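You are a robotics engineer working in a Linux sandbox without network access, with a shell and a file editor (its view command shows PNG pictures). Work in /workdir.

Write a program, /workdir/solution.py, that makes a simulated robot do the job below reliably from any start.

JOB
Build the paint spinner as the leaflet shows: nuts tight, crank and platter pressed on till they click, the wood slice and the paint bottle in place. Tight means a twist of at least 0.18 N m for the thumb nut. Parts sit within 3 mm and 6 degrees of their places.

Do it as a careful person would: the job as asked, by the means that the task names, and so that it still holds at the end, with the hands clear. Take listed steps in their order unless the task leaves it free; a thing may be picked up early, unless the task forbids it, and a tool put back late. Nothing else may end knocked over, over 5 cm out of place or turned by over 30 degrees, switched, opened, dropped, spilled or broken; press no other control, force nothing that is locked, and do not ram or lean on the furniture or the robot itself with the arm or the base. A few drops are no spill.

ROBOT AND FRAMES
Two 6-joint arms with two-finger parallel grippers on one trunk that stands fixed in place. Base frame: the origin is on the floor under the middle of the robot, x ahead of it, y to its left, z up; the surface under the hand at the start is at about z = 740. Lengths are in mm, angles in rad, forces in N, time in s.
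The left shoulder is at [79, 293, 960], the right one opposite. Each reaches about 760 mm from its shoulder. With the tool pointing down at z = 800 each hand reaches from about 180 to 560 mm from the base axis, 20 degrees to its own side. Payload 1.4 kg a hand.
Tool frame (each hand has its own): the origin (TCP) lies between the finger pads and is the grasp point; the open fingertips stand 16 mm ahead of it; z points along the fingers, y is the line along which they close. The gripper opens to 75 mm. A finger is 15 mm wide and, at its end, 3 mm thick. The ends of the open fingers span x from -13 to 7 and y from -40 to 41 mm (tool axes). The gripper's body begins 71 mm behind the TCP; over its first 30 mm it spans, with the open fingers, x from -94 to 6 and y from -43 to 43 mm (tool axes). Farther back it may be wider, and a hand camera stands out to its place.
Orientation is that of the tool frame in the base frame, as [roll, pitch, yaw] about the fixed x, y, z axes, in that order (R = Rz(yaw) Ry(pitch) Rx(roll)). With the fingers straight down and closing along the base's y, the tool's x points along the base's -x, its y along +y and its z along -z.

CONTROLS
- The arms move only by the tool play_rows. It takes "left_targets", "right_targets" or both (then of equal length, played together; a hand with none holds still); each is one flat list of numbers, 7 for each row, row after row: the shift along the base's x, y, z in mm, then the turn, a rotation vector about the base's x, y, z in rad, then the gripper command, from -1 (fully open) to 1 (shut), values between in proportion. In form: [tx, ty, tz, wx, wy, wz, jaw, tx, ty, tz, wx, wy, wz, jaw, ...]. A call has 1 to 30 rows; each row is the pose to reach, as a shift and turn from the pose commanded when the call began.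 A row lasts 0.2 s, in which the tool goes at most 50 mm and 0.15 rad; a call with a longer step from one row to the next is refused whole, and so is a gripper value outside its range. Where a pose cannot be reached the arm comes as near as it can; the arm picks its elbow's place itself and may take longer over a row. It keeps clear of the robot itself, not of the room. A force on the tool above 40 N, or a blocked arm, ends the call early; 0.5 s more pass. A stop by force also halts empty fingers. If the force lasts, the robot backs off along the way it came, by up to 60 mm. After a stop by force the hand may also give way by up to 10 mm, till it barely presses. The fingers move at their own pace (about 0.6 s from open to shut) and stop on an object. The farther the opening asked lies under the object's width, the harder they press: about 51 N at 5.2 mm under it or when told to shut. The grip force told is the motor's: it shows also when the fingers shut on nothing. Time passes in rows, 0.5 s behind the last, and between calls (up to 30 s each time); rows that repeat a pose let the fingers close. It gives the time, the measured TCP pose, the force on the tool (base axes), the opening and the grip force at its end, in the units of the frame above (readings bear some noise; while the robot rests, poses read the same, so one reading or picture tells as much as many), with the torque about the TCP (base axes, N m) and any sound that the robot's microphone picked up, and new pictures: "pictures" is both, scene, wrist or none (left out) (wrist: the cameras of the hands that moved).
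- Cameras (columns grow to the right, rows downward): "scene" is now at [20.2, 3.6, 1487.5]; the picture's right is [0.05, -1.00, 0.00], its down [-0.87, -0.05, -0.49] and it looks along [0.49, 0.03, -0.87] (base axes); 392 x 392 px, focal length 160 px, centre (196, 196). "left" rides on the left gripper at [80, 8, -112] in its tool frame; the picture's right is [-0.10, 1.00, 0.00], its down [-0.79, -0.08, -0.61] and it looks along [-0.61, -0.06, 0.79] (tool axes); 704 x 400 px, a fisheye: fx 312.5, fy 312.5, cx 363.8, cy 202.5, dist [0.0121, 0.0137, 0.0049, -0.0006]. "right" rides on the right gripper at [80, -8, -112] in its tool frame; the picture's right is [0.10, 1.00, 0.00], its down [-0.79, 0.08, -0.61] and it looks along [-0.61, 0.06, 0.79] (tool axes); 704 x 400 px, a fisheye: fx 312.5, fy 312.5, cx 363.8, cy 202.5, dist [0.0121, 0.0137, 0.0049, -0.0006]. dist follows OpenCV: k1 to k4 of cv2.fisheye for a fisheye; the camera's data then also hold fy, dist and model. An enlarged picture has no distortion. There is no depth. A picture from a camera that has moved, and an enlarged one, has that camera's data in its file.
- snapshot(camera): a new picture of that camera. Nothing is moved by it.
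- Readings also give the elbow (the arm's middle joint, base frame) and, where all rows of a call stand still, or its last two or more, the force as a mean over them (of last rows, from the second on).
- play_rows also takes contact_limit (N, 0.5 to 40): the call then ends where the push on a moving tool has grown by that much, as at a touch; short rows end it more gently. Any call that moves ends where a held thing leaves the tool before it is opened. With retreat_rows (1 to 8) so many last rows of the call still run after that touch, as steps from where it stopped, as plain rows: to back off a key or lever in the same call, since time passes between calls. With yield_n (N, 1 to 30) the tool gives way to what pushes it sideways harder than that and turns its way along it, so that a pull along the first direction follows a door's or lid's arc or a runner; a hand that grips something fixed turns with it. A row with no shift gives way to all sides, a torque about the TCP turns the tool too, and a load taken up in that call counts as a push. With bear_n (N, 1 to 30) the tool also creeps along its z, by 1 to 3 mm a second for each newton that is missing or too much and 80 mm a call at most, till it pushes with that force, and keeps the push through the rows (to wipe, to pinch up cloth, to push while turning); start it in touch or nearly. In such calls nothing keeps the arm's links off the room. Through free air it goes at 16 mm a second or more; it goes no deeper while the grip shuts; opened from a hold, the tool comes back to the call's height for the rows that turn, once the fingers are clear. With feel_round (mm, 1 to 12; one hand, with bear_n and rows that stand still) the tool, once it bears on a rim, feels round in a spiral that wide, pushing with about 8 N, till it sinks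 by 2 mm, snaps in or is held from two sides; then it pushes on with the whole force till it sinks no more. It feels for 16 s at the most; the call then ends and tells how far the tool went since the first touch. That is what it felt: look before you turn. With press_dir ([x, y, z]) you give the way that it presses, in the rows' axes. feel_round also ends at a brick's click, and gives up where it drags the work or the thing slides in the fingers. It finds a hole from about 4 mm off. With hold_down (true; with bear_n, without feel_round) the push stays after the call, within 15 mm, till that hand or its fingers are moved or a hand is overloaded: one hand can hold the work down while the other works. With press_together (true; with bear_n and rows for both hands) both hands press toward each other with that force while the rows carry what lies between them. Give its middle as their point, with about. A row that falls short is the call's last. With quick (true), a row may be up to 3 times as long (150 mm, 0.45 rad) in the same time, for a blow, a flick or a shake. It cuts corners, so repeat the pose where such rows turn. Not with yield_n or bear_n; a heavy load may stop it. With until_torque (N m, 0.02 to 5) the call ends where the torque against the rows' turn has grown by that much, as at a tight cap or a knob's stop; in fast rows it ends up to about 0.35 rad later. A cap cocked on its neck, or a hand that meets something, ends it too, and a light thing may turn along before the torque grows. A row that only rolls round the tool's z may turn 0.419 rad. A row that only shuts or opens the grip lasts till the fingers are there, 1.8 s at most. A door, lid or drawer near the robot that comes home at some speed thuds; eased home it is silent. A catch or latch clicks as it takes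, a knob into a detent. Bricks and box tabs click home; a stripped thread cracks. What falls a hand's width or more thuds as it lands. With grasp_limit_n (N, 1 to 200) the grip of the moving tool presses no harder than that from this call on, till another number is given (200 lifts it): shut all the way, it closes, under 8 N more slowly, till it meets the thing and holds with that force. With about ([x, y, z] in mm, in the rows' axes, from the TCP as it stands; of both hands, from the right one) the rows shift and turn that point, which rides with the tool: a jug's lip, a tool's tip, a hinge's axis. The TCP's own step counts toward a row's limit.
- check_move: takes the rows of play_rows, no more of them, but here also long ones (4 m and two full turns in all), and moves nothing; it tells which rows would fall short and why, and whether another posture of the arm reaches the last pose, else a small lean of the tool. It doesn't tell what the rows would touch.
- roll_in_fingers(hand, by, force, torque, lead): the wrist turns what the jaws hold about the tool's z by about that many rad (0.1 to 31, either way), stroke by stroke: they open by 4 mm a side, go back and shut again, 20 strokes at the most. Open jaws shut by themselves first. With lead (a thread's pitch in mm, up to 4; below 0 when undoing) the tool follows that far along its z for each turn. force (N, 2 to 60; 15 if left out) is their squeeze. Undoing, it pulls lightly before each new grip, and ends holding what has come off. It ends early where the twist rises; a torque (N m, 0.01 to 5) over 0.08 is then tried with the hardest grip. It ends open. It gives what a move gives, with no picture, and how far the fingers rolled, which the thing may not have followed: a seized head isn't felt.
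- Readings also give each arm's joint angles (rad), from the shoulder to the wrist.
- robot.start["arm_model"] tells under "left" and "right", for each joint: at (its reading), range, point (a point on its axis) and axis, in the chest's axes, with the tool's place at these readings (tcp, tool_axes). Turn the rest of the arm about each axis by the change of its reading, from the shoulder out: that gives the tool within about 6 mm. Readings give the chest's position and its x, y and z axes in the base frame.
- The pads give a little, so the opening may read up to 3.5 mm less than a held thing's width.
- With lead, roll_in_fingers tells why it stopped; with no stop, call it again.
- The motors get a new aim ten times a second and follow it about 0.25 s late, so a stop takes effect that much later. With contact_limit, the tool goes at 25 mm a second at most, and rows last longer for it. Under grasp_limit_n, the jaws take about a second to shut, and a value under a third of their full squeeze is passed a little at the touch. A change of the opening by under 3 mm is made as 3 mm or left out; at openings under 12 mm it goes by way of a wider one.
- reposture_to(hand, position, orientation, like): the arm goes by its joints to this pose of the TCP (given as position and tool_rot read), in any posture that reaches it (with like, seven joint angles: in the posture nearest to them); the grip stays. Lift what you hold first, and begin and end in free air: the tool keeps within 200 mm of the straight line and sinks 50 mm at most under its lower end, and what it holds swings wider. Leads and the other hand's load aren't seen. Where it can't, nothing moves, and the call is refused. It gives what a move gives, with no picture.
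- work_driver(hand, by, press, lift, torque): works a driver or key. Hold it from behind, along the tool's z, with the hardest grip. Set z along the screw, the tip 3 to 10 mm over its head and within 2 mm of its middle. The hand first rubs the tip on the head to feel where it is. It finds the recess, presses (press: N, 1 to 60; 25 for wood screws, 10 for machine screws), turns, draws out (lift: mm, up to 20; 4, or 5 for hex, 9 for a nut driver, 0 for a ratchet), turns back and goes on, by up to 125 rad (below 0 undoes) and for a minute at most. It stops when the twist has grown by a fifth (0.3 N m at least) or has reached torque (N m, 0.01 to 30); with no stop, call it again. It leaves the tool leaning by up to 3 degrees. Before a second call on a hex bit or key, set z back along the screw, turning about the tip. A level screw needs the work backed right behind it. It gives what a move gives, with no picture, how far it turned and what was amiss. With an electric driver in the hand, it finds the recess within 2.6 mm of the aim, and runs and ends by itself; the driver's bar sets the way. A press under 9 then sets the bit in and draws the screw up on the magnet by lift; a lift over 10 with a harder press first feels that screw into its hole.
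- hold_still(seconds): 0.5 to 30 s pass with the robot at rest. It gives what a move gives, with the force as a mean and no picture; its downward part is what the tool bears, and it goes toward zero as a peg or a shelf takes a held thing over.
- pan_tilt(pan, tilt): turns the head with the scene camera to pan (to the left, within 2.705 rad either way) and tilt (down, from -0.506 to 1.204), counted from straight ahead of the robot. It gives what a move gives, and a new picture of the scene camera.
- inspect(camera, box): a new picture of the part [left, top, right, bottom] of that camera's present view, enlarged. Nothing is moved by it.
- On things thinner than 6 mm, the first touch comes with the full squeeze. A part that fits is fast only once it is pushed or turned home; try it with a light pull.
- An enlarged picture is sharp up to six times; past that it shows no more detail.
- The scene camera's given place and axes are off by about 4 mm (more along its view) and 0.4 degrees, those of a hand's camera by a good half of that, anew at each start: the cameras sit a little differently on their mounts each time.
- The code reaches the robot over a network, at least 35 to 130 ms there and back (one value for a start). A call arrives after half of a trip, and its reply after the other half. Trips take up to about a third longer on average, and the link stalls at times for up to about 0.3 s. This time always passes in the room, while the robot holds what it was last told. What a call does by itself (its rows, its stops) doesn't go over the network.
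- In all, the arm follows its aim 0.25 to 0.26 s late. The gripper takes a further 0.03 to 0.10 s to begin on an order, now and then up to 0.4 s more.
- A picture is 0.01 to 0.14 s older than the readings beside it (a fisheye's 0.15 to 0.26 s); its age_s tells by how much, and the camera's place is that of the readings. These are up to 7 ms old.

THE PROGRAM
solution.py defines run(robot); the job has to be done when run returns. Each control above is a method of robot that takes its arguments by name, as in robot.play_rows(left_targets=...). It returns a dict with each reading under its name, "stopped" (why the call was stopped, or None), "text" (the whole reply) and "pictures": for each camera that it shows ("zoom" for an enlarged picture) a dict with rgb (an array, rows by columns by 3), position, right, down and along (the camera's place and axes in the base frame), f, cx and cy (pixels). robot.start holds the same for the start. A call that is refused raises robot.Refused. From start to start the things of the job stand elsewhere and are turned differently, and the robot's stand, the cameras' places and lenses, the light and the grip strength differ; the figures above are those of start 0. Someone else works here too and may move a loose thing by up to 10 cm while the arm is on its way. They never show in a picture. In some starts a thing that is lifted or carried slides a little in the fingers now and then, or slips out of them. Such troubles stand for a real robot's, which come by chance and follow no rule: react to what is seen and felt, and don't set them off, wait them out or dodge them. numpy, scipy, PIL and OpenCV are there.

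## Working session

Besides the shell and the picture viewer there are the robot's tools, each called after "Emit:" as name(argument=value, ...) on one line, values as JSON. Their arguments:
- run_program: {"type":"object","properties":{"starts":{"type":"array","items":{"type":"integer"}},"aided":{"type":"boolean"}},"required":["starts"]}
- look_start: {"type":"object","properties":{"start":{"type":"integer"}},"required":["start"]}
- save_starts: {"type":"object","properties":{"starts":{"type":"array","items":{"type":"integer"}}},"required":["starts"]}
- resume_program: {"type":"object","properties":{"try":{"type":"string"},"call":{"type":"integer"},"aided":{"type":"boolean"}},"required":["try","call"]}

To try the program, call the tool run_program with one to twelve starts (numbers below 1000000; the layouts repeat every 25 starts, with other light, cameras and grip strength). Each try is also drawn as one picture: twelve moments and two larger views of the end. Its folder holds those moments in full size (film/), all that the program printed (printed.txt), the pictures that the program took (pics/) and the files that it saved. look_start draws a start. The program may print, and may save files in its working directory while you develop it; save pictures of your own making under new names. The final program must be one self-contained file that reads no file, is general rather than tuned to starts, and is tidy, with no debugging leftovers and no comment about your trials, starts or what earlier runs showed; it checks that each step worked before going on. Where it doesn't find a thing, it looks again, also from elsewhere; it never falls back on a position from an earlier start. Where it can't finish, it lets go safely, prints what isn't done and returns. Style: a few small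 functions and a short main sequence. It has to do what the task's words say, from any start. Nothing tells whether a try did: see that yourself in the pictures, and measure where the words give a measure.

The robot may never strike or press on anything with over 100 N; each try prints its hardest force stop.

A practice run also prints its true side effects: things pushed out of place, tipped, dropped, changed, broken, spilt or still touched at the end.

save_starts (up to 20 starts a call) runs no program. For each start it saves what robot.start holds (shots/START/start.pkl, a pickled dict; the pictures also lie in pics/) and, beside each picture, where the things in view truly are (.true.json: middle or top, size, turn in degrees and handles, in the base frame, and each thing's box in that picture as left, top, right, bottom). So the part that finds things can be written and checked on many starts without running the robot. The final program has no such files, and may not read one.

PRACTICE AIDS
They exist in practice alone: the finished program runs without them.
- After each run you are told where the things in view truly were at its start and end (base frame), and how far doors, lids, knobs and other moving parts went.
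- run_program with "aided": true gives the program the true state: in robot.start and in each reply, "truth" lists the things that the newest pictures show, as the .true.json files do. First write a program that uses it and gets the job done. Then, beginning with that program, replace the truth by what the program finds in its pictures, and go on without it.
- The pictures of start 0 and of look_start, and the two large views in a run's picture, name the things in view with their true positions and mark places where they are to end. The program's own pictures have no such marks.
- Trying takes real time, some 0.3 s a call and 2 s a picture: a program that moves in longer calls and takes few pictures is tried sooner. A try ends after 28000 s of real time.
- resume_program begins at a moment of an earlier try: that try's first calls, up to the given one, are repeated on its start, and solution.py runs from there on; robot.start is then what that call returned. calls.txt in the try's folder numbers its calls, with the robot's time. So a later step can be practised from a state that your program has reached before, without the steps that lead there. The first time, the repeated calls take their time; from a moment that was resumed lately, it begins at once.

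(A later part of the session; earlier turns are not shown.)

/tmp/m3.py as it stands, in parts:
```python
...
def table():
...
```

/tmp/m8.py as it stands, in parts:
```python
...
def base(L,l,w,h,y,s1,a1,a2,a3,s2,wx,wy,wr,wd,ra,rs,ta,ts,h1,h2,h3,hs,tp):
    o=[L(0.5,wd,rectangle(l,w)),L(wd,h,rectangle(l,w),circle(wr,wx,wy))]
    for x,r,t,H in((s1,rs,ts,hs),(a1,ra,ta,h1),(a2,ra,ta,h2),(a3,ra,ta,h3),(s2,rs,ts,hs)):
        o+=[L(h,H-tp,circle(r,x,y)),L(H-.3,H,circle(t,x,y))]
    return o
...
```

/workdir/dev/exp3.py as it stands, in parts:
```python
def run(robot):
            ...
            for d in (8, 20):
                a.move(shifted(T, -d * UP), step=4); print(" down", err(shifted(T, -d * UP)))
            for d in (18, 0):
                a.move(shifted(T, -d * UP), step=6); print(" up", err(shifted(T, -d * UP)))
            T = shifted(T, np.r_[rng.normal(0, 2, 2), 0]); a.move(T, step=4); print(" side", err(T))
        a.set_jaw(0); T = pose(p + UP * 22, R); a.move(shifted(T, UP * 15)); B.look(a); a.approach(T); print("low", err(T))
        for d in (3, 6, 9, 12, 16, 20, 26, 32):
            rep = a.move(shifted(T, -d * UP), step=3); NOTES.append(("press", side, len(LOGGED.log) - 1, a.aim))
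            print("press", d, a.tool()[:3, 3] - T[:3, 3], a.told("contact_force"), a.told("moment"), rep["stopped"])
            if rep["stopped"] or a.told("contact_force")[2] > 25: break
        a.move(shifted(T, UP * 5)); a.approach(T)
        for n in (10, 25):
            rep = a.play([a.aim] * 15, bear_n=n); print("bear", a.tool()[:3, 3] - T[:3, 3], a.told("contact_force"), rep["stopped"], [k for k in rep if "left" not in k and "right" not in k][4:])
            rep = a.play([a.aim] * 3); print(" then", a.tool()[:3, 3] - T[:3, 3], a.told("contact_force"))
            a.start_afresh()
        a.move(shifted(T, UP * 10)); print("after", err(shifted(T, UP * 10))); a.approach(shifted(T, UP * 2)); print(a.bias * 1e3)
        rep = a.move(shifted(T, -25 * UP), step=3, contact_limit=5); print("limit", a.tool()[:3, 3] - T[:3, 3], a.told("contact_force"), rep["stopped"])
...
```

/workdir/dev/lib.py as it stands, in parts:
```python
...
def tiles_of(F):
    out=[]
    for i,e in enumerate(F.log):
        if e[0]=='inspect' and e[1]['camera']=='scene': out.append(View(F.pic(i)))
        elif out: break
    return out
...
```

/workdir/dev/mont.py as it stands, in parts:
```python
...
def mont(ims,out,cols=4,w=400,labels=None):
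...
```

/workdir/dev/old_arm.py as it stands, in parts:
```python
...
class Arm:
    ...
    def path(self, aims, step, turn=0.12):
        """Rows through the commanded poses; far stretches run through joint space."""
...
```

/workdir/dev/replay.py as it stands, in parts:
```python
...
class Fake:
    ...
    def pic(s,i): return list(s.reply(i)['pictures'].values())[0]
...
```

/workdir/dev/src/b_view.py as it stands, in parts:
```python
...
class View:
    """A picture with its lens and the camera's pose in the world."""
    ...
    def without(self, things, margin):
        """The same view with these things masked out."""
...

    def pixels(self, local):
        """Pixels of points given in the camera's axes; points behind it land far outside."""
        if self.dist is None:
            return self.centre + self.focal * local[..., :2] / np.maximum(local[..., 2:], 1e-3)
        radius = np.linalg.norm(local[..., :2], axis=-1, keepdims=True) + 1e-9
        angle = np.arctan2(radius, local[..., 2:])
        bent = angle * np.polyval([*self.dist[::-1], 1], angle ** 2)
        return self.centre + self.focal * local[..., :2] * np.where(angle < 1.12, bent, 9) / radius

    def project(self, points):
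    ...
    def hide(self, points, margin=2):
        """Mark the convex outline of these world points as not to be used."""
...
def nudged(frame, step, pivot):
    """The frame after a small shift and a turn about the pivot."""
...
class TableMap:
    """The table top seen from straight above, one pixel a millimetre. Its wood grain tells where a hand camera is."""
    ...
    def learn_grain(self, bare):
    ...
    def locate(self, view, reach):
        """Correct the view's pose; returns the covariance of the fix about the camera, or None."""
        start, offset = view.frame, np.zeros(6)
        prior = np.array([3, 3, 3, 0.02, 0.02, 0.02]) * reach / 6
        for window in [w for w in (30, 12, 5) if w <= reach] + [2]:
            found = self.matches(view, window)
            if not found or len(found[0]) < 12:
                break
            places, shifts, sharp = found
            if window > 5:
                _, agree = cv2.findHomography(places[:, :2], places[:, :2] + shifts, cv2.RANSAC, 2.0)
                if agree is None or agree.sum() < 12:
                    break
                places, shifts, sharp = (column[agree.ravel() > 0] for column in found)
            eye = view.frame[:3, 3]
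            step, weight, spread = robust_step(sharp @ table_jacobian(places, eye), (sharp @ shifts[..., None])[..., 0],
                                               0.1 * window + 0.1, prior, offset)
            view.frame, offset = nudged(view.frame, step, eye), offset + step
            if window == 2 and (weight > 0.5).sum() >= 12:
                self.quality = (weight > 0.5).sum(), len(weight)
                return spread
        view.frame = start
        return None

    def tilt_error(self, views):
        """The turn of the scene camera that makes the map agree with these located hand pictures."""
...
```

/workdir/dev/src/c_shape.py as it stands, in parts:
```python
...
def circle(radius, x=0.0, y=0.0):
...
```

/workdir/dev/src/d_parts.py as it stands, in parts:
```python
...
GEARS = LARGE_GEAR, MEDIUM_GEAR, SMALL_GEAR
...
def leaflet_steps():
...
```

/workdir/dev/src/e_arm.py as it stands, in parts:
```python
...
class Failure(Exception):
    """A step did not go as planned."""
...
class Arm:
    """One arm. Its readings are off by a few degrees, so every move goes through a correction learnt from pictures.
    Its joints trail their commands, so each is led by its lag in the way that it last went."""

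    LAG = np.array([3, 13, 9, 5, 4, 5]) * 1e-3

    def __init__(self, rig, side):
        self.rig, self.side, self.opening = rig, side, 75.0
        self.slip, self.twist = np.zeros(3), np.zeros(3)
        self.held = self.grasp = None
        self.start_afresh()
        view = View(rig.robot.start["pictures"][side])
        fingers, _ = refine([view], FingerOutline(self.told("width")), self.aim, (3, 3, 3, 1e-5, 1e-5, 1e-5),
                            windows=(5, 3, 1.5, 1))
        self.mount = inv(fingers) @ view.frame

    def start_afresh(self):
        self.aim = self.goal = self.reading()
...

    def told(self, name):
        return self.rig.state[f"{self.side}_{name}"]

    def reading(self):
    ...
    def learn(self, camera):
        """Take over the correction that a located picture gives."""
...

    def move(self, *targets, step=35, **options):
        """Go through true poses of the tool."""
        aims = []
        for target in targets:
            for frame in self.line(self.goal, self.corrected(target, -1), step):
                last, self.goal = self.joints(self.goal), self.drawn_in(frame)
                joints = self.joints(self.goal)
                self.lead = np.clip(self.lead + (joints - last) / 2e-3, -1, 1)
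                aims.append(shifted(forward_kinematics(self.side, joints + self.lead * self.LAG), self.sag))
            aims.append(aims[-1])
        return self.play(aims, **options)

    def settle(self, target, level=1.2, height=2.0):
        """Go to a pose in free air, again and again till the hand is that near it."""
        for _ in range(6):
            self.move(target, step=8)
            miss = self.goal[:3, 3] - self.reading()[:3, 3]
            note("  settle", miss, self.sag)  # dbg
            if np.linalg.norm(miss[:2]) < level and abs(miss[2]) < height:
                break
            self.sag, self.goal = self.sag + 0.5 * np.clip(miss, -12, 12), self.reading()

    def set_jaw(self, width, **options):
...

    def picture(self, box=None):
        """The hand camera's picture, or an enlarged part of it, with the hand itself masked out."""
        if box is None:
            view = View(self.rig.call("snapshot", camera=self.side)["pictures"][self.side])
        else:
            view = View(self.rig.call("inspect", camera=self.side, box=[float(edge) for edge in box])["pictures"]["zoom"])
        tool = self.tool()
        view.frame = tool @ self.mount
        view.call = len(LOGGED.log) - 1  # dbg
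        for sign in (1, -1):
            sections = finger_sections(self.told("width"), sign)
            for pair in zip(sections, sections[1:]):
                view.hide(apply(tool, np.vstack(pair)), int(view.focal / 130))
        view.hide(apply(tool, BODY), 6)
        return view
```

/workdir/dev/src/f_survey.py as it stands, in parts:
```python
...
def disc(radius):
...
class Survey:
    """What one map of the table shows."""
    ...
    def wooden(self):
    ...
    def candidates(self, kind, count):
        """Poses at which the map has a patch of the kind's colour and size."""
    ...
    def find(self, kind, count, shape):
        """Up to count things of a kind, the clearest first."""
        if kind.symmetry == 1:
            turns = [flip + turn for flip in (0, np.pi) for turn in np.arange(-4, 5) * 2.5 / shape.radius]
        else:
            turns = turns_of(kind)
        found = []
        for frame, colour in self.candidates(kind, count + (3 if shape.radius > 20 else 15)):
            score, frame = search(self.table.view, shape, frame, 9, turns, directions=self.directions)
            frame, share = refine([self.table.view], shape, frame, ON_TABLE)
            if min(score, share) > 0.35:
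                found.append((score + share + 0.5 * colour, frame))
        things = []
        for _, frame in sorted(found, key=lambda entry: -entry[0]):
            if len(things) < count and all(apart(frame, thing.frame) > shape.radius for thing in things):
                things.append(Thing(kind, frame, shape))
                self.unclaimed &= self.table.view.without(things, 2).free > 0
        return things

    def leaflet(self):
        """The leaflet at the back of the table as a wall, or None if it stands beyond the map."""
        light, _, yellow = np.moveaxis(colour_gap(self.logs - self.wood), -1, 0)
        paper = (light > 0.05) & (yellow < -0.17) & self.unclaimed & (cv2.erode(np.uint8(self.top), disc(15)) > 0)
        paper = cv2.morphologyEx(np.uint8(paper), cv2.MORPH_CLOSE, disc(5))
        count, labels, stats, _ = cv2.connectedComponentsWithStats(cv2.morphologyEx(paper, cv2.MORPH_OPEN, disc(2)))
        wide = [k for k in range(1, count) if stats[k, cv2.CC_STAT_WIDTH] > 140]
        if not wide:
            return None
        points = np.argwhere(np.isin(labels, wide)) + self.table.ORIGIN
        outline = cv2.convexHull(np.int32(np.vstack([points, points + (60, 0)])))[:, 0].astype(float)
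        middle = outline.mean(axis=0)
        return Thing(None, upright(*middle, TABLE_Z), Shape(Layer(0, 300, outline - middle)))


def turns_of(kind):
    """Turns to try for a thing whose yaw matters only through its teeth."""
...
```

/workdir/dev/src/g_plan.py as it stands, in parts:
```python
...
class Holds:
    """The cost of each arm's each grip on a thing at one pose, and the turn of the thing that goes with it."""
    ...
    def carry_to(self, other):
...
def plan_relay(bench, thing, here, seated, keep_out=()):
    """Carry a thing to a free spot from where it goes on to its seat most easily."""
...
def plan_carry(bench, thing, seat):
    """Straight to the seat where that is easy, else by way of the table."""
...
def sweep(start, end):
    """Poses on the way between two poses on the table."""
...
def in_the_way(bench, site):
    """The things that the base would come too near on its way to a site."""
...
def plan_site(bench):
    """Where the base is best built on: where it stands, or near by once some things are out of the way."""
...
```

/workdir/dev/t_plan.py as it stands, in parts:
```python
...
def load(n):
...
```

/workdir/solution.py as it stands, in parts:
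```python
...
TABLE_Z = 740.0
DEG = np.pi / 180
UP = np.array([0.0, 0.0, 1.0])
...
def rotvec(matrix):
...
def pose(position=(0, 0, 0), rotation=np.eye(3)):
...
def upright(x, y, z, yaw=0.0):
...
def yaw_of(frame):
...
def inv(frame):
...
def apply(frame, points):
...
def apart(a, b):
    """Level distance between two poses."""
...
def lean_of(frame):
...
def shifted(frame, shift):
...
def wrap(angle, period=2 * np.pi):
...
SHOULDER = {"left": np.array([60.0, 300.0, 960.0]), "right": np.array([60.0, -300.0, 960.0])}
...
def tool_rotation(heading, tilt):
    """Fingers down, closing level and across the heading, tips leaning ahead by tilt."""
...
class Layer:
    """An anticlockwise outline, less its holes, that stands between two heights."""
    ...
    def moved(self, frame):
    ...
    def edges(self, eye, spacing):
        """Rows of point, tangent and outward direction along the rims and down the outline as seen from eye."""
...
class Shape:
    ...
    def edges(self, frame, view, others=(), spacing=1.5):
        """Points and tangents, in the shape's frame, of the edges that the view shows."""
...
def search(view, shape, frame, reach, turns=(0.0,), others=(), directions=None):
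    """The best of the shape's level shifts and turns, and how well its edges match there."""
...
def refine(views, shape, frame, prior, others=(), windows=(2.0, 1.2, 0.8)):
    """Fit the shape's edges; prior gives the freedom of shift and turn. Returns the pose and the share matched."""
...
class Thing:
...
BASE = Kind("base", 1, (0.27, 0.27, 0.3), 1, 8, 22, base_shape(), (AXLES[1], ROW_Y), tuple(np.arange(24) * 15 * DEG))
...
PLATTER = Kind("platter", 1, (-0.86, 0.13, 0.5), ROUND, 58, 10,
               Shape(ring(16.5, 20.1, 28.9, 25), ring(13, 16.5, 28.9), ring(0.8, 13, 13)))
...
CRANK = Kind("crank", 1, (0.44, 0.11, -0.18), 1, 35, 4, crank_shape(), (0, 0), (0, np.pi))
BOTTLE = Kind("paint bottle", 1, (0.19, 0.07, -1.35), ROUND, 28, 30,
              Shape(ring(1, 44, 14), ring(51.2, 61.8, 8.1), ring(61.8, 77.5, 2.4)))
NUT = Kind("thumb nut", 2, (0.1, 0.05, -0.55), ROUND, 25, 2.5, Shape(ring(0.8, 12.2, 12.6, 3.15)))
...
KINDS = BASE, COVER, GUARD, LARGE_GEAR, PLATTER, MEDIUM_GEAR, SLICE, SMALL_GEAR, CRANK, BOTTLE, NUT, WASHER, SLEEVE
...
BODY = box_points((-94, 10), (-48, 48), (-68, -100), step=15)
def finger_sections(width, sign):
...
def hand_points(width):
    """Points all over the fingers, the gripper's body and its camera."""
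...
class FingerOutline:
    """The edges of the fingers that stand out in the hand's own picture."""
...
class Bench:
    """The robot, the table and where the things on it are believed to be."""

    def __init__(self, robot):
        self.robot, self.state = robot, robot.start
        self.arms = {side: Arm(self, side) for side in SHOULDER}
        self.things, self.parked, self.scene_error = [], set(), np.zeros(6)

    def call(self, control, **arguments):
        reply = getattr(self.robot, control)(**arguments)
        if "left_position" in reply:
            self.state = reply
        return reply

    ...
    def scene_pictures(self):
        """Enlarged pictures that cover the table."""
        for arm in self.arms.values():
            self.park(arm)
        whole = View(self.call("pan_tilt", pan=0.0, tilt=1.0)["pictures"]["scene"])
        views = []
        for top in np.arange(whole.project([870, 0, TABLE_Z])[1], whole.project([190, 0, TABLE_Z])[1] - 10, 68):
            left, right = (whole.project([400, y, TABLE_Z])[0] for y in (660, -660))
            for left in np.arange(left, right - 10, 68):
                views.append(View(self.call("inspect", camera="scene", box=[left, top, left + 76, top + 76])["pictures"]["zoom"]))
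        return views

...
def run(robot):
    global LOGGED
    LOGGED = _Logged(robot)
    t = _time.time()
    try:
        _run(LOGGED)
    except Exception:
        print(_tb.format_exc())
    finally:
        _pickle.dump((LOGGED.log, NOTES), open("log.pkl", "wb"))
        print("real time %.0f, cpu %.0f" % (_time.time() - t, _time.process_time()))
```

```bash
cd /workdir; (python3 dev/t_plan.py 2 5 6 7 8 9 10 11 12 13 14 15 16 17 18 19 20 21 22 23 24 > /tmp/plan.txt 2>&1 &) 
cat > dev/src/h_bench.py <<'E'


# ---------------------------------------------------------------- the robot at its table

FOUND = 0.4                                   # share of a thing's edges that a picture has to show
NEAR_TABLE = (2.0, 2.0, 0.1, 1e-3, 1e-3, 0.05)
IN_HAND = (2.0, 0.3, 2.0, 0.02, 0.1, 0.02)    # between its pads a thing can slide and swing


class Bench:
    """The robot, the table and where the things on it are believed to be."""

    def __init__(self, robot):
        self.robot, self.state = robot, robot.start
        self.arms = {side: Arm(self, side) for side in SIDES}
        self.base = Thing(BASE, np.eye(4), BASE.shape)
        self.things, self.mounted, self.parked, self.scene_error = [], [], set(), None

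    def call(self, control, **arguments):
        reply = getattr(self.robot, control)(**arguments)
        if "left_position" in reply:
            self.state = reply
        return reply

    def others(self, thing):
        return [other for other in self.things if other is not thing]

    def count_in(self, thing, seat):
        """From now on the thing is a part of the base."""
        self.mounted.append(seat)
        self.things = self.others(thing)
        self.base.shape = Shape(*BASE.shape.layers, *(layer.moved(seat.frame()) for seat in self.mounted
                                                      for layer in seat.kind.shape.layers))

    def travel(self, arm, target):
        """Up, across and down, clear of all that stands near the way."""
        here, needed = arm.tool(), 0.0
        way = np.linspace(here[:2, 3], target[:2, 3], 12)
        for thing in self.others(arm.held):
            if thing.kind and np.linalg.norm(way - thing.frame[:2, 3], axis=1).min() < thing.shape.radius + 140:
                needed = max(needed, thing.shape.height)
        points = np.vstack([hand_points(75)] + ([apply(arm.grasp, arm.held.shape.hull)] if arm.held else []))
        ends = [shifted(end, UP * max(0, TABLE_Z + needed + 22 - apply(end, points)[:, 2].min())) for end in (here, target)]
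        arm.move(*ends, target)

    def park(self, arm):
        if arm.side not in self.parked:
            sign = np.sign(SHOULDER[arm.side][1])
            self.travel(arm, pose((200, 540 * sign, 960), tool_rotation(0.9 * sign, 0)))
            self.parked.add(arm.side)

    def use(self, side):
        """That arm, once the other is out of its way."""
        self.park(self.arms[SIDES[side == SIDES[0]]])
        self.parked.discard(side)
        return self.arms[side]

    def scene_pictures(self):
        """Enlarged pictures that cover the table."""
        for arm in self.arms.values():
            self.park(arm)
        whole = View(self.call("pan_tilt", pan=0.0, tilt=1.0)["pictures"]["scene"])
        (_, far), (_, near), (left, _), (right, _) = whole.project(
            [(870, 0, TABLE_Z), (190, 0, TABLE_Z), (400, 660, TABLE_Z), (400, -660, TABLE_Z)])
        return [View(self.call("inspect", camera="scene", box=[u, v, u + 76, v + 76])["pictures"]["zoom"])
                for v in np.arange(far, near - 10, 68) for u in np.arange(left, right - 10, 68)]

    def map_table(self, views, kinds):
        self.table = TableMap(views)
        survey = Survey(self.table)
        bases = survey.find(BASE, 1, self.base.shape)
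        if not bases:
            raise Failure("the base is not to be seen")
        self.base, self.top = bases[0], survey.top
        self.things = bases + [thing for kind in kinds for thing in survey.find(
            kind, kind.count - sum(seat.kind is kind for seat in self.mounted), kind.shape)]
        self.things += survey.leaflet()
        self.table.learn_grain(cv2.erode(np.uint8(survey.unclaimed & survey.wooden()), disc(3)) > 0)

    def survey(self):
        """Find all things anew. The first time, the scene camera's tilt and height are measured as well."""
        views = self.scene_pictures()
        if self.scene_error is None:
            self.map_table(views, ())
            starts = [arm.first_view.without(self.things, 4) for arm in self.arms.values()]
            starts = [view for view in starts if self.table.locate(view, 30) is not None]
            self.scene_error = np.r_[0, 0, 0, self.table.tilt_error(starts) if starts else (0, 0), 0]
            self.map_table([view.nudged(self.scene_error) for view in views], ())
            frame, _ = refine([self.table.view], BASE.shape, self.base.frame, (4, 4, 6, 1e-6, 1e-6, 0.02), windows=(1.5, 1, 1, 1))
            self.scene_error[2] = TABLE_Z - frame[2, 3]
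            note("scene error", len(starts), self.scene_error[2], self.scene_error[3:5] / DEG)  # dbg
        self.map_table([view.nudged(self.scene_error) for view in views], KINDS[1:])
        note("survey", len(self.things), self.base.frame[:2, 3], yaw_of(self.base.frame) / DEG)  # dbg

    def look(self, arm, *subjects):
        """The hand camera's picture, placed by the table's grain, and an enlarged one round these points."""
        wide = arm.picture()
        if arm.held:
            arm.held.frame = arm.tool() @ arm.grasp
        bare = wide.without(self.things, 4)
        if any(self.table.locate(bare, reach) is not None for reach in (12, 30)):
            arm.learn(bare.frame)
            wide.frame = bare.frame
            note("  fix", wide.call, self.table.quality, arm.slip, arm.twist / DEG)  # dbg
        else: note("  NO FIX", wide.call)  # dbg
        if arm.held:
            arm.held.frame = arm.tool() @ arm.grasp
            subjects += (apply(arm.held.frame, arm.held.shape.hull),)
        limit = np.array(wide.rgb.shape[1::-1]) - 1
        pixels = np.clip(wide.project(np.vstack(subjects)), 0, limit)
        low, high = pixels.min(axis=0), pixels.max(axis=0)
        size = np.clip((high - low).max() + 36, 120, limit[1])
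        corner = np.clip((low + high - size) / 2, 0, limit - size)
        return wide, arm.picture([*corner, *(corner + size)])

    def find_again(self, arm, thing, views, reach):
        """Bring the pose of a thing on the table up to date."""
        others = [other for other in self.others(thing) if apart(other.frame, thing.frame) < 180]
        turns = np.arange(-2, 3) * 2.0 / thing.shape.radius if thing.kind.symmetry == 1 else turns_of(thing.kind)
        _, frame = search(views[0], thing.shape, thing.frame, reach, turns, others)
        frame, share = refine(views, thing.shape, frame, NEAR_TABLE, others)
        if thing.kind is not BASE:
            frame, share = refine(views[1:], thing.shape, frame, NEAR_TABLE, others, (0.8, 0.6))
        note("  see", thing.kind.name, frame[:3, 3] - thing.frame[:3, 3], wrap(yaw_of(frame) - yaw_of(thing.frame)) / DEG, share)  # dbg
        shot(views, thing.shape, frame, others, share)  # dbg
        if share < FOUND:
            raise Failure(f"the {thing.kind.name} is not where it was")
        thing.frame = frame

    def check_grasp(self, arm, views):
        """Bring the pose of the held thing in the hand up to date."""
        view = copy.copy(views[1])
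        view.frame = arm.mount
        grasp, share = refine([view], arm.held.shape, arm.grasp, IN_HAND, windows=(3, 2, 1.2, 0.8, 0.6))
        note("  grasp", grasp[:3, 3] - arm.grasp[:3, 3], rotvec(grasp[:3, :3] @ arm.grasp[:3, :3].T) / DEG, share, arm.told("width"))  # dbg
        shot(views, arm.held.shape, arm.tool() @ grasp, (), share)  # dbg
        if share < FOUND:
            raise Failure(f"the {arm.held.kind.name} is not in the hand as it was")
        arm.grasp, arm.held.frame = grasp, arm.tool() @ grasp
E
cat > dev/src/i_hand.py <<'E'


# ---------------------------------------------------------------- handling

def outline(thing):
    return apply(thing.frame, thing.shape.hull)


def raised(frame, height):
    return shifted(frame, UP * height)


def pick(bench, arm, thing, carry):
    kind, thing.frame = thing.kind, carry.start
    arm.opening = min(75, kind.width + 2 * FINGER_ROOM)
    clear = max(30, thing.shape.height - kind.tip_height + 20)
    bench.travel(arm, raised(thing.frame @ carry.grip, clear))
    bench.find_again(arm, thing, bench.look(arm, outline(thing)), 14)
    arm.settle(raised(thing.frame @ carry.grip, clear - 10), 2, 4)
    arm.move(raised(thing.frame @ carry.grip, 5), step=10)
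    bench.find_again(arm, thing, bench.look(arm, outline(thing)), 4)
    arm.settle(thing.frame @ carry.grip, 1.8, 1.8)
    arm.set_jaw(0, grasp_limit_n=20 if kind is BOTTLE else 200)
    note(" width", arm.told("width"), arm.told("gripper_force"), arm.told("contact_force"))  # dbg
    if not kind.width - 4 < arm.told("width") < kind.width + 3 or arm.told("width") < 0.7:
        raise Failure(f"the fingers missed the {kind.name}")
    bench.find_again(arm, thing, bench.look(arm, outline(thing)), 6)
    arm.held, arm.grasp = thing, inv(arm.tool()) @ thing.frame
    note(" picked", (arm.grasp @ carry.grip)[:3, 3], rotvec((arm.grasp @ carry.grip)[:3, :3]) / DEG)  # dbg


def let_go(arm, rise):
    """Open the fingers and draw them up, clear of the thing."""
    thing, arm.held = arm.held, None
    thing.frame = arm.tool() @ arm.grasp
    arm.start_from_here()
    arm.set_jaw(min(75, thing.kind.width + 2 * FINGER_ROOM))
    arm.move(raised(arm.tool(), rise), step=10)


def put_down(bench, arm, frame):
    thing = arm.held
    if thing.kind is BASE:
        arm.move(raised(arm.tool(), 25), raised(frame, 25) @ inv(arm.grasp), step=15)
    else:
        bench.travel(arm, raised(frame, 25) @ inv(arm.grasp))
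    bench.check_grasp(arm, bench.look(arm))
    arm.settle(raised(frame, 12) @ inv(arm.grasp), 3, 4)
    arm.move(raised(frame, -6) @ inv(arm.grasp), step=4)
    let_go(arm, max(30, thing.shape.height - thing.kind.tip_height + 15))
    thing.frame = upright(*thing.frame[:2, 3], TABLE_Z, yaw_of(thing.frame))
    bench.find_again(arm, thing, bench.look(arm, outline(thing)), 10)


def meshing_yaw(bench, arm, seat, views):
    """The nearest turn of the held gear at which its teeth fall between those of the gear before it."""
    before = bench.mounted[-1]
    frame, _ = locate_on_seat(bench, before, views, [arm.held])
    before.yaw = yaw_of(frame)
    teeth = seat.kind.symmetry
    return seat.yaw + wrap((np.pi - before.kind.symmetry * before.yaw) / teeth - seat.yaw, 2 * np.pi / teeth)


def locate_on_seat(bench, seat, views, others=()):
    """The pose, on the base, of a part that should be on its seat."""
    shape, others = seat.kind.shape, [Thing(BASE, bench.base.frame, BASE.shape), *others]
    frame = bench.base.frame @ seat.frame()
    _, frame = search(views[1], shape, frame, 0, turns_of(seat.kind), others)
    frame, share = refine(views[1:], shape, frame, (0.2, 0.2, 3, 0.02, 0.02, 0.05), others)
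    shot(views, shape, frame, others, share)  # dbg
    return inv(bench.base.frame) @ frame, share


def hover(bench, arm, seat):
    """Bring the held part right over its seat, just clear of the pin. Returns the seat's pose."""
    height = seat.entry + 22
    bench.travel(arm, raised(bench.base.frame @ seat.frame(), height) @ inv(arm.grasp))
    for reach in (14, 3, 3, 3):
        views = bench.look(arm, apply(bench.base.frame @ seat.frame(), [[0, 0, 0]]))
        bench.check_grasp(arm, views)
        bench.find_again(arm, bench.base, views, reach)
        if seat.kind in GEARS[1:]:
            seat.yaw = meshing_yaw(bench, arm, seat, views)
        target = bench.base.frame @ seat.frame()
        miss = inv(target) @ arm.held.frame
        note(" hover", miss[:3, 3] - UP * seat.entry, rotvec(miss[:3, :3]) / DEG)  # dbg
        if reach == 3 and np.linalg.norm(miss[:2, 3]) < 1.5 and lean_of(miss) < 1.2 * DEG:
            break
        arm.settle(raised(target, seat.entry + 6) @ inv(arm.grasp), 1.0, 2.5)
    return target


def sink(arm, target, slack=1.5):
    """Lower the held part onto a pose under light pressure, circling where it catches. Returns what height is left."""
    def height():
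        return (arm.tool() @ arm.grasp)[2, 3] - target[2, 3]

    def at(depth, x=0.0, y=0.0):
        return shifted(target, (x, y, depth)) @ inv(arm.grasp)

    while height() > slack:
        before = height()
        arm.move(at(max(before - 13, -8)), step=3)
        note("  sink", height(), (arm.tool() @ arm.grasp)[:2, 3] - target[:2, 3], arm.told("contact_force"))  # dbg
        if height() > max(slack, before - 2):
            turns = np.arange(1, 25) * np.pi / 4
            arm.move(*(at(before - 10, *(0.8 + 0.13 * turn) * np.array([np.cos(turn), np.sin(turn)])) for turn in turns),
                     at(before - 10), pause=False)
            note("  circled", height(), (arm.tool() @ arm.grasp)[:2, 3] - target[:2, 3], arm.told("contact_force"))  # dbg
            if height() > before - 2:
                break
    return height()


def press_home(arm, target):
    for depth in range(15, 100, 12):
        reply = arm.move(raised(target, -depth) @ inv(arm.grasp), step=6)
        note("  press", (arm.tool() @ arm.grasp)[:3, 3] - target[:3, 3], arm.told("contact_force"), reply["text"][-60:] if "click" not in reply["text"] else "CLICK " + reply["text"])  # dbg
        if "click" in reply["text"] or arm.told("contact_force")[2] > 32:
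            return "click" in reply["text"]


def mount(bench, arm, seat):
    thing = arm.held
    for _ in range(4):
        target = hover(bench, arm, seat)
        if seat.kind is NUT:
            done = screw_on(bench, arm, target)
        else:
            done = sink(arm, target) < 2.5
            if seat.kind in (CRANK, PLATTER):
                done = press_home(arm, target)
        if done:
            break
        arm.start_from_here()
        arm.move(raised(arm.tool(), 15), step=5)
    else:
        raise Failure(f"the {seat.kind.name} does not go onto its seat")
    let_go(arm, max(25, thing.shape.height - thing.kind.tip_height + 8))
    views = bench.look(arm, outline(thing))
    bench.find_again(arm, bench.base, views, 8)
    frame, share = locate_on_seat(bench, seat, views)
    note(" SEATED", frame[:3, 3] - seat.frame()[:3, 3], lean_of(frame) / DEG, wrap(yaw_of(frame) - seat.yaw) / DEG, share)  # dbg
    seat.yaw = yaw_of(frame)
    bench.count_in(thing, seat)


def screw_on(bench, arm, target):
    raise SystemError("nuts to come")


def carry_out(bench, thing, carry, seat=None):
    if not np.isfinite(carry.cost):
        raise Failure(f"no arm can take the {thing.kind.name} there")
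    note("CARRY", thing.kind.name, carry.side, np.arccos(-carry.grip[2, 2]) / DEG, carry.to_seat, carry.start[:2, 3], carry.end[:2, 3], carry.cost)  # dbg
    arm = bench.use(carry.side)
    pick(bench, arm, thing, carry)
    if carry.to_seat:
        seat.yaw = yaw_of(inv(bench.base.frame) @ carry.end)
        mount(bench, arm, seat)
    else:
        put_down(bench, arm, carry.end)


def place_base(bench, steps):
    site = plan_site(bench)
    if site is bench.base.frame:
        return
    keep_out = [Thing(None, frame, BASE.shape) for frame in sweep(bench.base.frame, site)]
    for thing in in_the_way(bench, site):
        seat = next(seat for seat in steps if seat.kind is thing.kind)
        holds = Holds(thing.kind, thing.frame, bench.things), Holds(thing.kind, site @ seat.frame(), [], seat)
        carry_out(bench, thing, plan_relay(bench, thing, *holds, keep_out))
    here, there = Holds(BASE, bench.base.frame, bench.things), Holds(BASE, site, bench.others(bench.base))
    carry_out(bench, bench.base, here.carry_to(there))
    bench.survey()


def fit_part(bench, seat):
    for _ in range(4):
        plans = [(plan_carry(bench, thing, seat), thing) for thing in bench.things if thing.kind is seat.kind]
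        if not plans:
            raise Failure(f"no {seat.kind.name} is to be seen")
        carry, thing = min(plans, key=lambda plan: plan[0].cost)
        carry_out(bench, thing, carry, seat)
        if carry.to_seat:
            return
    raise Failure(f"the {seat.kind.name} does not come within reach of its seat")


def run(robot):
    bench, steps = Bench(robot), leaflet_steps()
    bench.survey()
    place_base(bench, steps)
    for seat in steps:
        checkpoint(bench, steps)  # dbg
        fit_part(bench, seat)
E
python3 - <<'E'
s=open('dev/src/e_arm.py').read()
s=s.replace('''        view = View(rig.robot.start["pictures"][side])
        fingers, _ = refine([view], FingerOutline(self.told("width")), self.aim, (3, 3, 3, 1e-5, 1e-5, 1e-5),
                            windows=(5, 3, 1.5, 1))
        self.mount = inv(fingers) @ view.frame
''','''        view = View(rig.robot.start["pictures"][side])
        fingers, _ = refine([view], FingerOutline(self.told("width")), self.aim, (3, 3, 3, 1e-5, 1e-5, 1e-5),
                            windows=(5, 3, 1.5, 1))
        self.mount = inv(fingers) @ view.frame
        self.first_view = self.masked(view)
''')
s=s.replace('''    def told(self, name):''','''    def start_from_here(self):
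        """Let the next move begin where the hand is, not where it was sent."""
        self.goal = self.reading()

    def told(self, name):''')
s=s.replace("            self.sag, self.goal = self.sag + 0.5 * np.clip(miss, -12, 12), self.reading()\n","            self.sag = self.sag + 0.5 * np.clip(miss, -12, 12)\n            self.start_from_here()\n")
s=s.replace("def move(self, *targets, step=35, **options):","def move(self, *targets, step=35, pause=True, **options):")
s=s.replace("            aims.append(aims[-1])\n","            aims += aims[-1:] * pause\n")
a=s.index("    def picture(")
s=s[:a]+'''    def picture(self, box=None):
        """The hand camera's picture, or an enlarged part of it."""
        if box is None:
            return self.masked(View(self.rig.call("snapshot", camera=self.side)["pictures"][self.side]))
        return self.masked(View(self.rig.call("inspect", camera=self.side, box=list(map(float, box)))["pictures"]["zoom"]))

    def masked(self, view):
        """The view at the camera's true pose, with the hand itself masked out."""
        tool = self.tool()
        view.frame = tool @ self.mount
        view.call = len(LOGGED.log) - 1  # dbg
        for sign in (1, -1):
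            sections = finger_sections(self.told("width"), sign)
            for pair in zip(sections, sections[1:]):
                view.hide(apply(tool, np.vstack(pair)), int(view.focal / 130))
        view.hide(apply(tool, BODY), 6)
        return view
'''
open('dev/src/e_arm.py','w').write(s)
s=open('dev/src/b_view.py').read()
s=s.replace('''    def pixels(self, local):''','''    def nudged(self, step):
        view = copy.copy(self)
        view.frame = nudged(self.frame, step, self.frame[:3, 3])
        return view

    def pixels(self, local):''')
open('dev/src/b_view.py','w').write(s)
s=open('dev/src/f_survey.py').read()
s=s.replace('"""The leaflet at the back of the table as a wall, or None if it stands beyond the map."""','"""The leaflet at the back of the table as a wall, unless it stands beyond the map."""')
s=s.replace("            return None\n        points","            return []\n        points").replace("return Thing(None, upright(*middle, TABLE_Z), Shape(Layer(0, 300, outline - middle)))","return [Thing(None, upright(*middle, TABLE_Z), Shape(Layer(0, 300, outline - middle)))]")
s=s.replace("self.candidates(kind, count + (3 if shape.radius > 20 else 15)):","self.candidates(kind, count and count + (3 if shape.radius > 20 else 15)):")
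open('dev/src/f_survey.py','w').write(s)
E
cat > dev/devlog.py <<'E'


# ==== development only
import pickle as _pickle, time as _time, traceback as _tb, os as _os
np.set_printoptions(precision=1, suppress=True, linewidth=170)
NOTES, SHOTS = [], []


def note(*a):
    line = " ".join("%.2f" % x if isinstance(x, float) else str(x) for x in a).replace("np.int64", "")
    open("notes.txt", "a").write("%4d %s\n" % (len(LOGGED.log) - 1, line))


def shot(views, shape, frame, others, share):
    out = []
    for v in views:
        p, _ = shape.edges(frame, v, others, 1.0)
        out.append((v.call, v.frame, np.float32(v.project(apply(frame, p)))))
    SHOTS.append((out, frame, share))


def checkpoint(bench, steps):
    n = len(LOGGED.log) - 1
    arms = {s: {k: v for k, v in vars(a).items() if k not in ("rig", "first_view")} for s, a in bench.arms.items()}
    NOTES.append((n, dict(arms=arms, parked=set(bench.parked), scene_error=bench.scene_error, yaws=[s.yaw for s in steps],
                          done=len(bench.mounted), things=[(t.kind.name, t.frame) for t in bench.things if t.kind])))
    note("CHECKPOINT", len(bench.mounted))


class _Logged:
    def __init__(self, robot):
        self._robot, self.start, self.Refused = robot, robot.start, robot.Refused
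        self.log = [("start", {}, self._strip(robot.start), 0)]

    def _strip(self, r):
        r = dict(r)
        r["pictures"] = {k: {a: b for a, b in p.items() if a != "rgb"} for k, p in r.get("pictures", {}).items()}
        return r

    def __getattr__(self, name):
        def call(**k):
            try:
                r = getattr(self._robot, name)(**k)
            except self.Refused as e:
                self.log.append((name, k, {"refused": str(e)}, _time.time()))
                raise
            self.log.append((name, k, self._strip(r), _time.time()))
            odd = [l for l in r["text"].split("\n") if not l.startswith(("time_s", "left", "right", "chest", "head", "taken", "truth")) and name not in ("inspect", "snapshot", "pan_tilt")]
            if odd: note("  TEXT", " | ".join(odd)[:400])
            return r
        return call


_run = run


def run(robot):
    global LOGGED
    LOGGED = _Logged(robot)
    t = _time.time()
    try:
        _run(LOGGED)
    except Exception:
        print(_tb.format_exc()[-700:]); note(_tb.format_exc())
    finally:
        _pickle.dump((LOGGED.log, NOTES), open("log.pkl", "wb"))
        _pickle.dump(SHOTS, open("shots.pkl", "wb"))
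        print("real time %.0f, cpu %.0f" % (_time.time() - t, _time.process_time()), _os.path.exists("/workdir/dev/lib.py"))
E
cat >> dev/lib.py <<'E'
def shot(*a): pass
def checkpoint(*a): pass
E
cat > dev/build.sh <<'E'
#!/bin/sh
cd /workdir; cat dev/src/*.py "$@" dev/devlog.py > solution.py; python3 -c "import solution"; python3 -m pyflakes solution.py 2>/dev/null | head
E
chmod +x dev/build.sh; dev/build.sh
python3 - <<'E'
exec(open('/workdir/dev/lib.py').read())
def note(*a): print(*a)
for r in ('runs/010_start5','runs/009_start3','runs/009_start16'):
    F=Fake(r); B=Bench(F); B.scene_pictures=lambda: tiles_of(F); t=time.time(); B.survey(); print(time.time()-t)
E
```

```text
scene error 2 1.3450120840660702 [-0.15  0.49]
survey 18 [505.14  76.21] -92.98876816883502
27.76511001586914
scene error 2 -5.807275266604847 [-0.07  0.05]
survey 18 [625.2  -23.74] -97.10160247699021
33.04699373245239
scene error 2 -0.23643544139167716 [-0.22  0.1 ]
survey 18 [472.42 -43.36] -90.0292410712209
24.6253662109375
```

```bash
cd /workdir; python3 - <<'E'
s=open('dev/src/i_hand.py').read()
s=s.replace('''    raise SystemError("nuts to come")
''','''    sink(arm, raised(target, 10))
    bench.check_grasp(arm, bench.look(arm))
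    note("  nut at", (arm.tool() @ arm.grasp)[:3, 3] - target[:3, 3])
    for k in range(3):
        reply = bench.call("roll_in_fingers", hand=arm.side, by=12.0, force=15, torque=0.25, lead=1.0)
        note("  rolled", (arm.tool() @ arm.grasp)[:3, 3] - target[:3, 3], reply["stopped"], reply["text"])
        bench.look(arm)
    raise SystemError("nuts to come")
''')
open('dev/src/i_hand.py','w').write(s)
E
dev/build.sh; cat /tmp/plan.txt
```

```text
2 edge 273: aside cover l0(9) base [-50. -20.] 0 l10(1) was:l0 was:l0 was:l0 gea:l0 gea:l0 gea:l0 sle:l20 sle:l30 cov:l0 nut:l0 nut:r0 cra:l0(inf) gua:r10 pla:? sli:r10 bot:r30 [8s]
5 edge 192: aside cover l0(8) base [-60. -20.] 0 l10(2) was:l0 was:l0 was:l0 gea:l0 gea:l0 gea:l10 sle:l0 sle:? cov:l0 nut:l0 nut:r0 cra:l0 gua:r10 pla:l10 sli:r10 bot:r30 [4s]
6 edge 193: aside cover r0(8) base [-60.  60.] 0 l10(1) was:l0 was:l0 was:l0 gea:l39>l0 gea:l0 gea:l0 sle:l0 sle:l0 cov:l0 nut:r0>l0 nut:r0>l0 cra:r0>l0 gua:r30 pla:? sli:r30 bot:r30 [6s]
7 edge 228: base [-20. -20.] -10 l20(2) was:l0 was:r0 was:l20 gea:l0 gea:l20 gea:l20 sle:l0 sle:l39>r0 cov:r10 nut:r0>l0 nut:r0 cra:r0>l0 gua:r10 pla:? sli:r39>r0 bot:r30 [8s]
8 edge 196: aside cover l0(8) base [-90. -20.] -10 l20(2) was:l0 was:l0 was:l0(inf) gea:l0 gea:l20 gea:l0(inf) sle:l0 sle:l39>l10 cov:l0 nut:r0>l0 nut:r0 cra:l30 gua:r10 pla:? sli:r0 bot:r30 [9s]
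9 edge 227: base [-50.  60.] 0 r10(1) was:l0 was:r0 was:l20 gea:l0 gea:l0 gea:l20 sle:l0 sle:l47>r0 cov:r0 nut:r0>l0 nut:r0 cra:r10 gua:r10 pla:? sli:r0 bot:r30 [11s]
10 edge 227: was:l0 was:l20 was:r30 gea:l0 gea:l0 gea:r10 sle:l0 sle:l30 cov:r10 nut:r0>l0 nut:? cra:r30 gua:r30 pla:r10 sli:r0 bot:r30 [5s]
11 edge 228: base [-30.   0.] 0 l10(1) was:l0 was:l0 was:l20 gea:l0 gea:l0 gea:l47>l10 sle:l20 sle:l30 cov:l0 nut:r10>l0 nut:r0 cra:r39>l0 gua:r10 pla:? sli:r0 bot:r39 [10s]
12 edge 275: aside cover l0(8) base [-60. -20.] 0 r20(2) was:l0 was:l20 was:l30 gea:l0 gea:l20 gea:l30 sle:l30 sle:? cov:r0 nut:r0>l0 nut:r0 cra:r0>l10 gua:r10 pla:r39>r10 sli:r0 bot:r30 [12s]
13 edge 228: base [-20.   0.] 0 l0(1) was:l0 was:l0 was:l0 gea:l0 gea:l30 gea:l0 sle:l0 sle:l10 cov:l0 nut:r0>l0 nut:r30>r0 cra:r0>l0 gua:r10 pla:? sli:r0 bot:r30 [6s]
14 edge 261: base [-10. -80.] 0 l10(1) was:r10 was:l10 was:l47>l0 gea:l20 gea:l47>l0 gea:l20 sle:l30 sle:l20 cov:l0>l10 nut:r0 nut:r0>l0 cra:l0(inf) gua:r20 pla:? sli:r30 bot:r0>l10 [11s]
15 edge 281: aside cover r20(15) base [-90.  20.] 0 l10(1) was:l0 was:l0 was:l30 gea:l0 gea:l39>l0 gea:l30 sle:l0 sle:l0 cov:l30 nut:r0>l0 nut:r0>l0 cra:l0 gua:r20 pla:? sli:r30 bot:r30 [10s]
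```

Emit:
run_program(starts=[5,1])

```text
start 5: the program ran to its end; ended at 101 s after 58 calls; force stops 0; side effects: spin base is still touched; picture: runs/012_start5/film.png
truly, at the start (base frame, mm): spinner base middle [507.0, 73.0, 770.0], turned -93.0 degrees; thick washer middle [501.0, 282.0, 744.0], turned -131.0 degrees; large gear middle [380.0, 405.0, 759.0], turned -92.0 degrees; thick washer middle [455.0, 446.0, 744.0], turned 167.0 degrees; medium gear middle [313.0, 281.0, 750.0], turned -119.0 degrees; thick washer middle [299.0, 416.0, 744.0], turned 94.0 degrees; small gear middle [398.0, 295.0, 759.0], turned 37.0 degrees; spacer sleeve middle [211.0, 307.0, 751.0], turned -121.0 degrees; gear cover middle [383.0, 84.0, 746.0], turned -92.0 degrees; splash guard middle [468.0, -167.0, 757.0], turned -88.0 degrees; bare wood slice middle [332.0, -147.0, 748.0], turned -127.0 degrees; paint dropper bottle middle [508.0, -346.0, 779.0], turned -83.0 degrees; thumb nut middle [226.0, -117.0, 746.0], turned 172.0 degrees; thumb nut middle [250.0, -229.0, 746.0], turned -98.0 degrees; crank middle [233.0, -172.0, 759.0], turned -4.0 degrees; platter middle [292.0, -47.0, 750.0], turned -60.0 degrees
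truly, at the end (base frame, mm): spinner base middle [439.0, 62.0, 772.0], turned -86.0 degrees; thick washer middle [501.0, 282.0, 744.0], turned -131.0 degrees; medium gear middle [313.0, 281.0, 750.0], turned -119.0 degrees; spacer sleeve middle [211.0, 307.0, 751.0], turned -121.0 degrees; gear cover middle [402.0, 535.0, 746.0], turned 13.0 degrees; splash guard middle [468.0, -167.0, 757.0], turned -88.0 degrees; bare wood slice middle [332.0, -147.0, 748.0], turned -127.0 degrees; paint dropper bottle middle [508.0, -346.0, 779.0], turned -83.0 degrees; thumb nut middle [226.0, -117.0, 746.0], turned 172.0 degrees; thumb nut middle [250.0, -229.0, 746.0], turned -98.0 degrees; crank middle [233.0, -172.0, 759.0], turned -4.0 degrees; platter middle [292.0, -47.0, 750.0], turned -60.0 degrees; leaflet middle [746.0, 59.0, 873.0], turned -87.0 degrees
~~~^^^^^^^^
  File "solution.py", line 1394, in run
    place_base(bench, steps)
    ~~~~~~~~~~^^^^^^^^^^^^^^
  File "solution.py", line 1375, in place_base
    carry_out(bench, bench.base, here.carry_to(there))
    ~~~~~~~~~^^^^^^^^^^^^^^^^^^^^^^^^^^^^^^^^^^^^^^^^^
  File "solution.py", line 1362, in carry_out
    put_down(bench, arm, carry.end)
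    ~~~~~~~~^^^^^^^^^^^^^^^^^^^^^^^
  File "solution.py", line 1240, in put_down
    bench.check_grasp(arm, bench.look(arm))
    ~~~~~~~~~~~~~~~~~^^^^^^^^^^^^^^^^^^^^^^
  File "solution.py", line 1192, in check_grasp
    raise Failure(f"the {arm.held.kind.name} is not in the hand as it was")
<run_path>.Failure: the base is not in the hand as it was

real time 152, cpu 51 True

start 1: the program ran to its end; ended at 9 s after 8 calls; force stops 0; side effects: none; picture: runs/012_start1/film.png
truly, at the start (base frame, mm): spinner base middle [470.0, 40.0, 770.0], turned -90.0 degrees; thick washer middle [581.0, 229.0, 744.0], turned 62.0 degrees; large gear middle [536.0, 327.0, 759.0], turned -133.0 degrees; thick washer middle [277.0, 42.0, 744.0], turned 75.0 degrees; medium gear middle [422.0, 333.0, 750.0], turned -171.0 degrees; thick washer middle [279.0, 236.0, 744.0], turned -171.0 degrees; small gear middle [267.0, 107.0, 759.0], turned -79.0 degrees; spacer sleeve middle [343.0, 278.0, 751.0], turned 26.0 degrees; spacer sleeve middle [626.0, 78.0, 751.0], turned 5.0 degrees; gear cover middle [363.0, 70.0, 746.0], turned 90.0 degrees; splash guard middle [535.0, -233.0, 757.0], turned -59.0 degrees; bare wood slice middle [326.0, -120.0, 748.0], turned 169.0 degrees; paint dropper bottle middle [412.0, -372.0, 779.0], turned 141.0 degrees; thumb nut middle [284.0, -251.0, 746.0], turned -150.0 degrees; thumb nut middle [497.0, -452.0, 746.0], turned 84.0 degrees; crank middle [278.0, -437.0, 759.0], turned 95.0 degrees
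truly, at the end (base frame, mm): spinner base middle [470.0, 40.0, 770.0], turned -90.0 degrees; large gear middle [536.0, 327.0, 759.0], turned -133.0 degrees; thick washer middle [277.0, 42.0, 744.0], turned 75.0 degrees; medium gear middle [422.0, 333.0, 750.0], turned -171.0 degrees; thick washer middle [279.0, 236.0, 744.0], turned -171.0 degrees; small gear middle [267.0, 107.0, 759.0], turned -79.0 degrees; spacer sleeve middle [343.0, 278.0, 751.0], turned 26.0 degrees; spacer sleeve middle [626.0, 78.0, 751.0], turned 5.0 degrees; gear cover middle [363.0, 70.0, 746.0], turned 90.0 degrees; splash guard middle [535.0, -233.0, 757.0], turned -59.0 degrees; bare wood slice middle [326.0, -120.0, 748.0], turned 169.0 degrees; paint dropper bottle middle [412.0, -372.0, 779.0], turned 141.0 degrees; thumb nut middle [284.0, -251.0, 746.0], turned -150.0 degrees; thumb nut middle [497.0, -452.0, 746.0], turned 84.0 degrees; crank middle [278.0, -437.0, 759.0], turned 95.0 degrees; platter middle [635.0, -13.0, 750.0], turned -32.0 degrees
vey
    views = self.scene_pictures()
  File "solution.py", line 1119, in scene_pictures
    return [View(self.call("inspect", camera="scene", box=[u, v, u + 76, v + 76])["pictures"]["zoom"])
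                 ~~~~~~~~~^^^^^^^^^^^^^^^^^^^^^^^^^^^^^^^^^^^^^^^^^^^^^^^^^^^^^^^
  File "solution.py", line 1074, in call
    reply = getattr(self.robot, control)(**arguments)
  File "solution.py", line 1440, in call
    r = getattr(self._robot, name)(**k)
           ~~~~~~~~~~~~^^
Refused: 393.6411938697697 is not a number from 0 to 392

real time 8, cpu 1 True
```

```bash
cd /workdir; cat > dev/shots.py <<'E'
exec(open('dev/lib.py').read())
# shots.py run first_call last_call [w|z] : overlays of fits
run=sys.argv[1]; F=Fake(run); S=pickle.load(open(run+'/shots.pkl','rb')); ims={}
calls=[(int(a.split('-')[0]),int(a.split('-')[-1])) for a in sys.argv[2].split(',')]; mode=sys.argv[3] if len(sys.argv)>3 else 'z'
for out,frame,share in S:
    for k,(call,fr,px) in enumerate(out):
        if any(a<=call<=b for a,b in calls) and 'wz'[k] in mode:
            if call not in ims: ims[call]=[F.pic(call)['rgb'].copy(),[]]
            im,l=ims[call]; col=[(255,0,255),(0,255,255),(255,255,0),(0,255,0)][len(l)%4]; l.append('%.2f'%share)
            if 'n' not in mode:
                for u in px[::(1 if k else 2)]: cv2.circle(im,tuple(np.int32(u*8)),(10 if k else 5),col,-1,cv2.LINE_AA,3)
n=len(ims); cols=min(n,int(sys.argv[4]) if len(sys.argv)>4 else 4)
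mont([v[0] for v in ims.values()],'/tmp/o.png',cols,min(704,1400//cols),[f'{c} {" ".join(v[1])}' for c,v in ims.items()])
E
grep -v '^ *File\|^    ' runs/012_start5/notes.txt | cut -c1-170 | head -60; python3 dev/shots.py runs/012_start5 0-60 z
```

```text
  13 scene error 2 1.22 [-0.1  0.5]
  13 survey 18 [505.2  76.8] -93.00
  13 CARRY cover left 0.00 False [381.4  87.3] [400. 540.] 7.92
  16   fix 16 ((306), 323) [-4.2 -1.1  0.5] [-2.9  0.4  1.5]
  17   see cover [ 0.  -0.2 -0. ] 0.00 0.78
  18   settle [ 0.8  0.4 -0.2] [0. 0. 0.]
  20   fix 20 ((297), 320) [-5.2 -2.5 -0. ] [-3.   0.4  1.2]
  21   see cover [-0.1 -0.1 -0.1] -0.01 0.77
  22   settle [2.6 0.1 0.6] [0. 0. 0.]
  23   settle [-1.5  0.5  0.1] [1.3 0.1 0.3]
  24  width 41.20 57.90 [-0.3, -0.3, -0.1]
  25   fix 25 ((323), 349) [-5.3 -2.5 -0.3] [-2.9  0.3  1.3]
  26   see cover [ 1.6  0.1 -0. ] 0.04 0.76
  26  picked [ 0.3 -0.1 -0.2] [0.  0.1 0. ]
  29   fix 29 ((314), 323) [-5.3  8.1 -0.6] [-2.9 -0.6  1.2]
  30   grasp [ 0.1  0.2 -0. ] [-0.2  0.  -0.1] 0.77 41.20
  31   settle [-1.1  0.3 -0.1] [1.3 0.1 0.3]
  35   fix 35 ((353), 369) [-5.7  9.4 -1.3] [-3.  -0.6  1.4]
  36   see cover [-0.7  0.5 -0.6] 0.27 0.79
  36 CARRY base left 10.00 False [505.2  76.8] [445.2  56.8] 1.53
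  38   NO FIX 38
  39   see base [2.7 6.2 0.2] 0.00 0.44
  40   settle [ 1.9 -2.3  7.2] [1.3 0.1 0.3]
  41   settle [-2.   1.1 -3.9] [ 2.2 -1.1  3.9]
  42   settle [-2.7  0.9 -4.4] [ 1.3 -0.6  2. ]
  43   settle [ 3.1 -2.   5.1] [-0.1 -0.1 -0.2]
  44   settle [-1.2  0.9 -2.4] [ 1.5 -1.1  2.4]
  46   fix 46 ((165), 165) [-6.5  1.6  0.1] [-2.7  0.2  1.3]
  47   see base [-2.6 -6.2 -0.1] 0.01 0.67
  48   settle [-0.3  1.6 -2. ] [ 1.5 -1.1  2.4]
  49   settle [-1.2  1.9 -3.5] [ 1.3 -0.3  1.4]
  50   settle [-1.4  1.2 -2.6] [ 0.7  0.7 -0.4]
  51   settle [ 0.4 -0.1  3.9] [ 0.   1.3 -1.7]
  52   settle [-0.   0.1  0.9] [0.2 1.2 0.2]
  53  width 7.30 58.10 [-2.8, 0.8, 0.4]
  54   fix 54 ((148), 154) [-5.7  0.   0.6] [-2.8  0.3  1.2]
  55   see base [-0.3 -0.3  0. ] 0.05 0.74
  55  picked [ 1.6 -0.  -0.4] [-0.  -0.2 -0.2]
  57   fix 57 ((212), 216) [-3.9  0.5 -0.9] [-2.7  0.4  1.5]
  58   grasp [ 0.  -0.2 -0.1] [-0.  -0.5 -0.1] 0.34 7.30
  58 Traceback (most recent call last):
<run_path>.Failure: the base is not in the hand as it was
```

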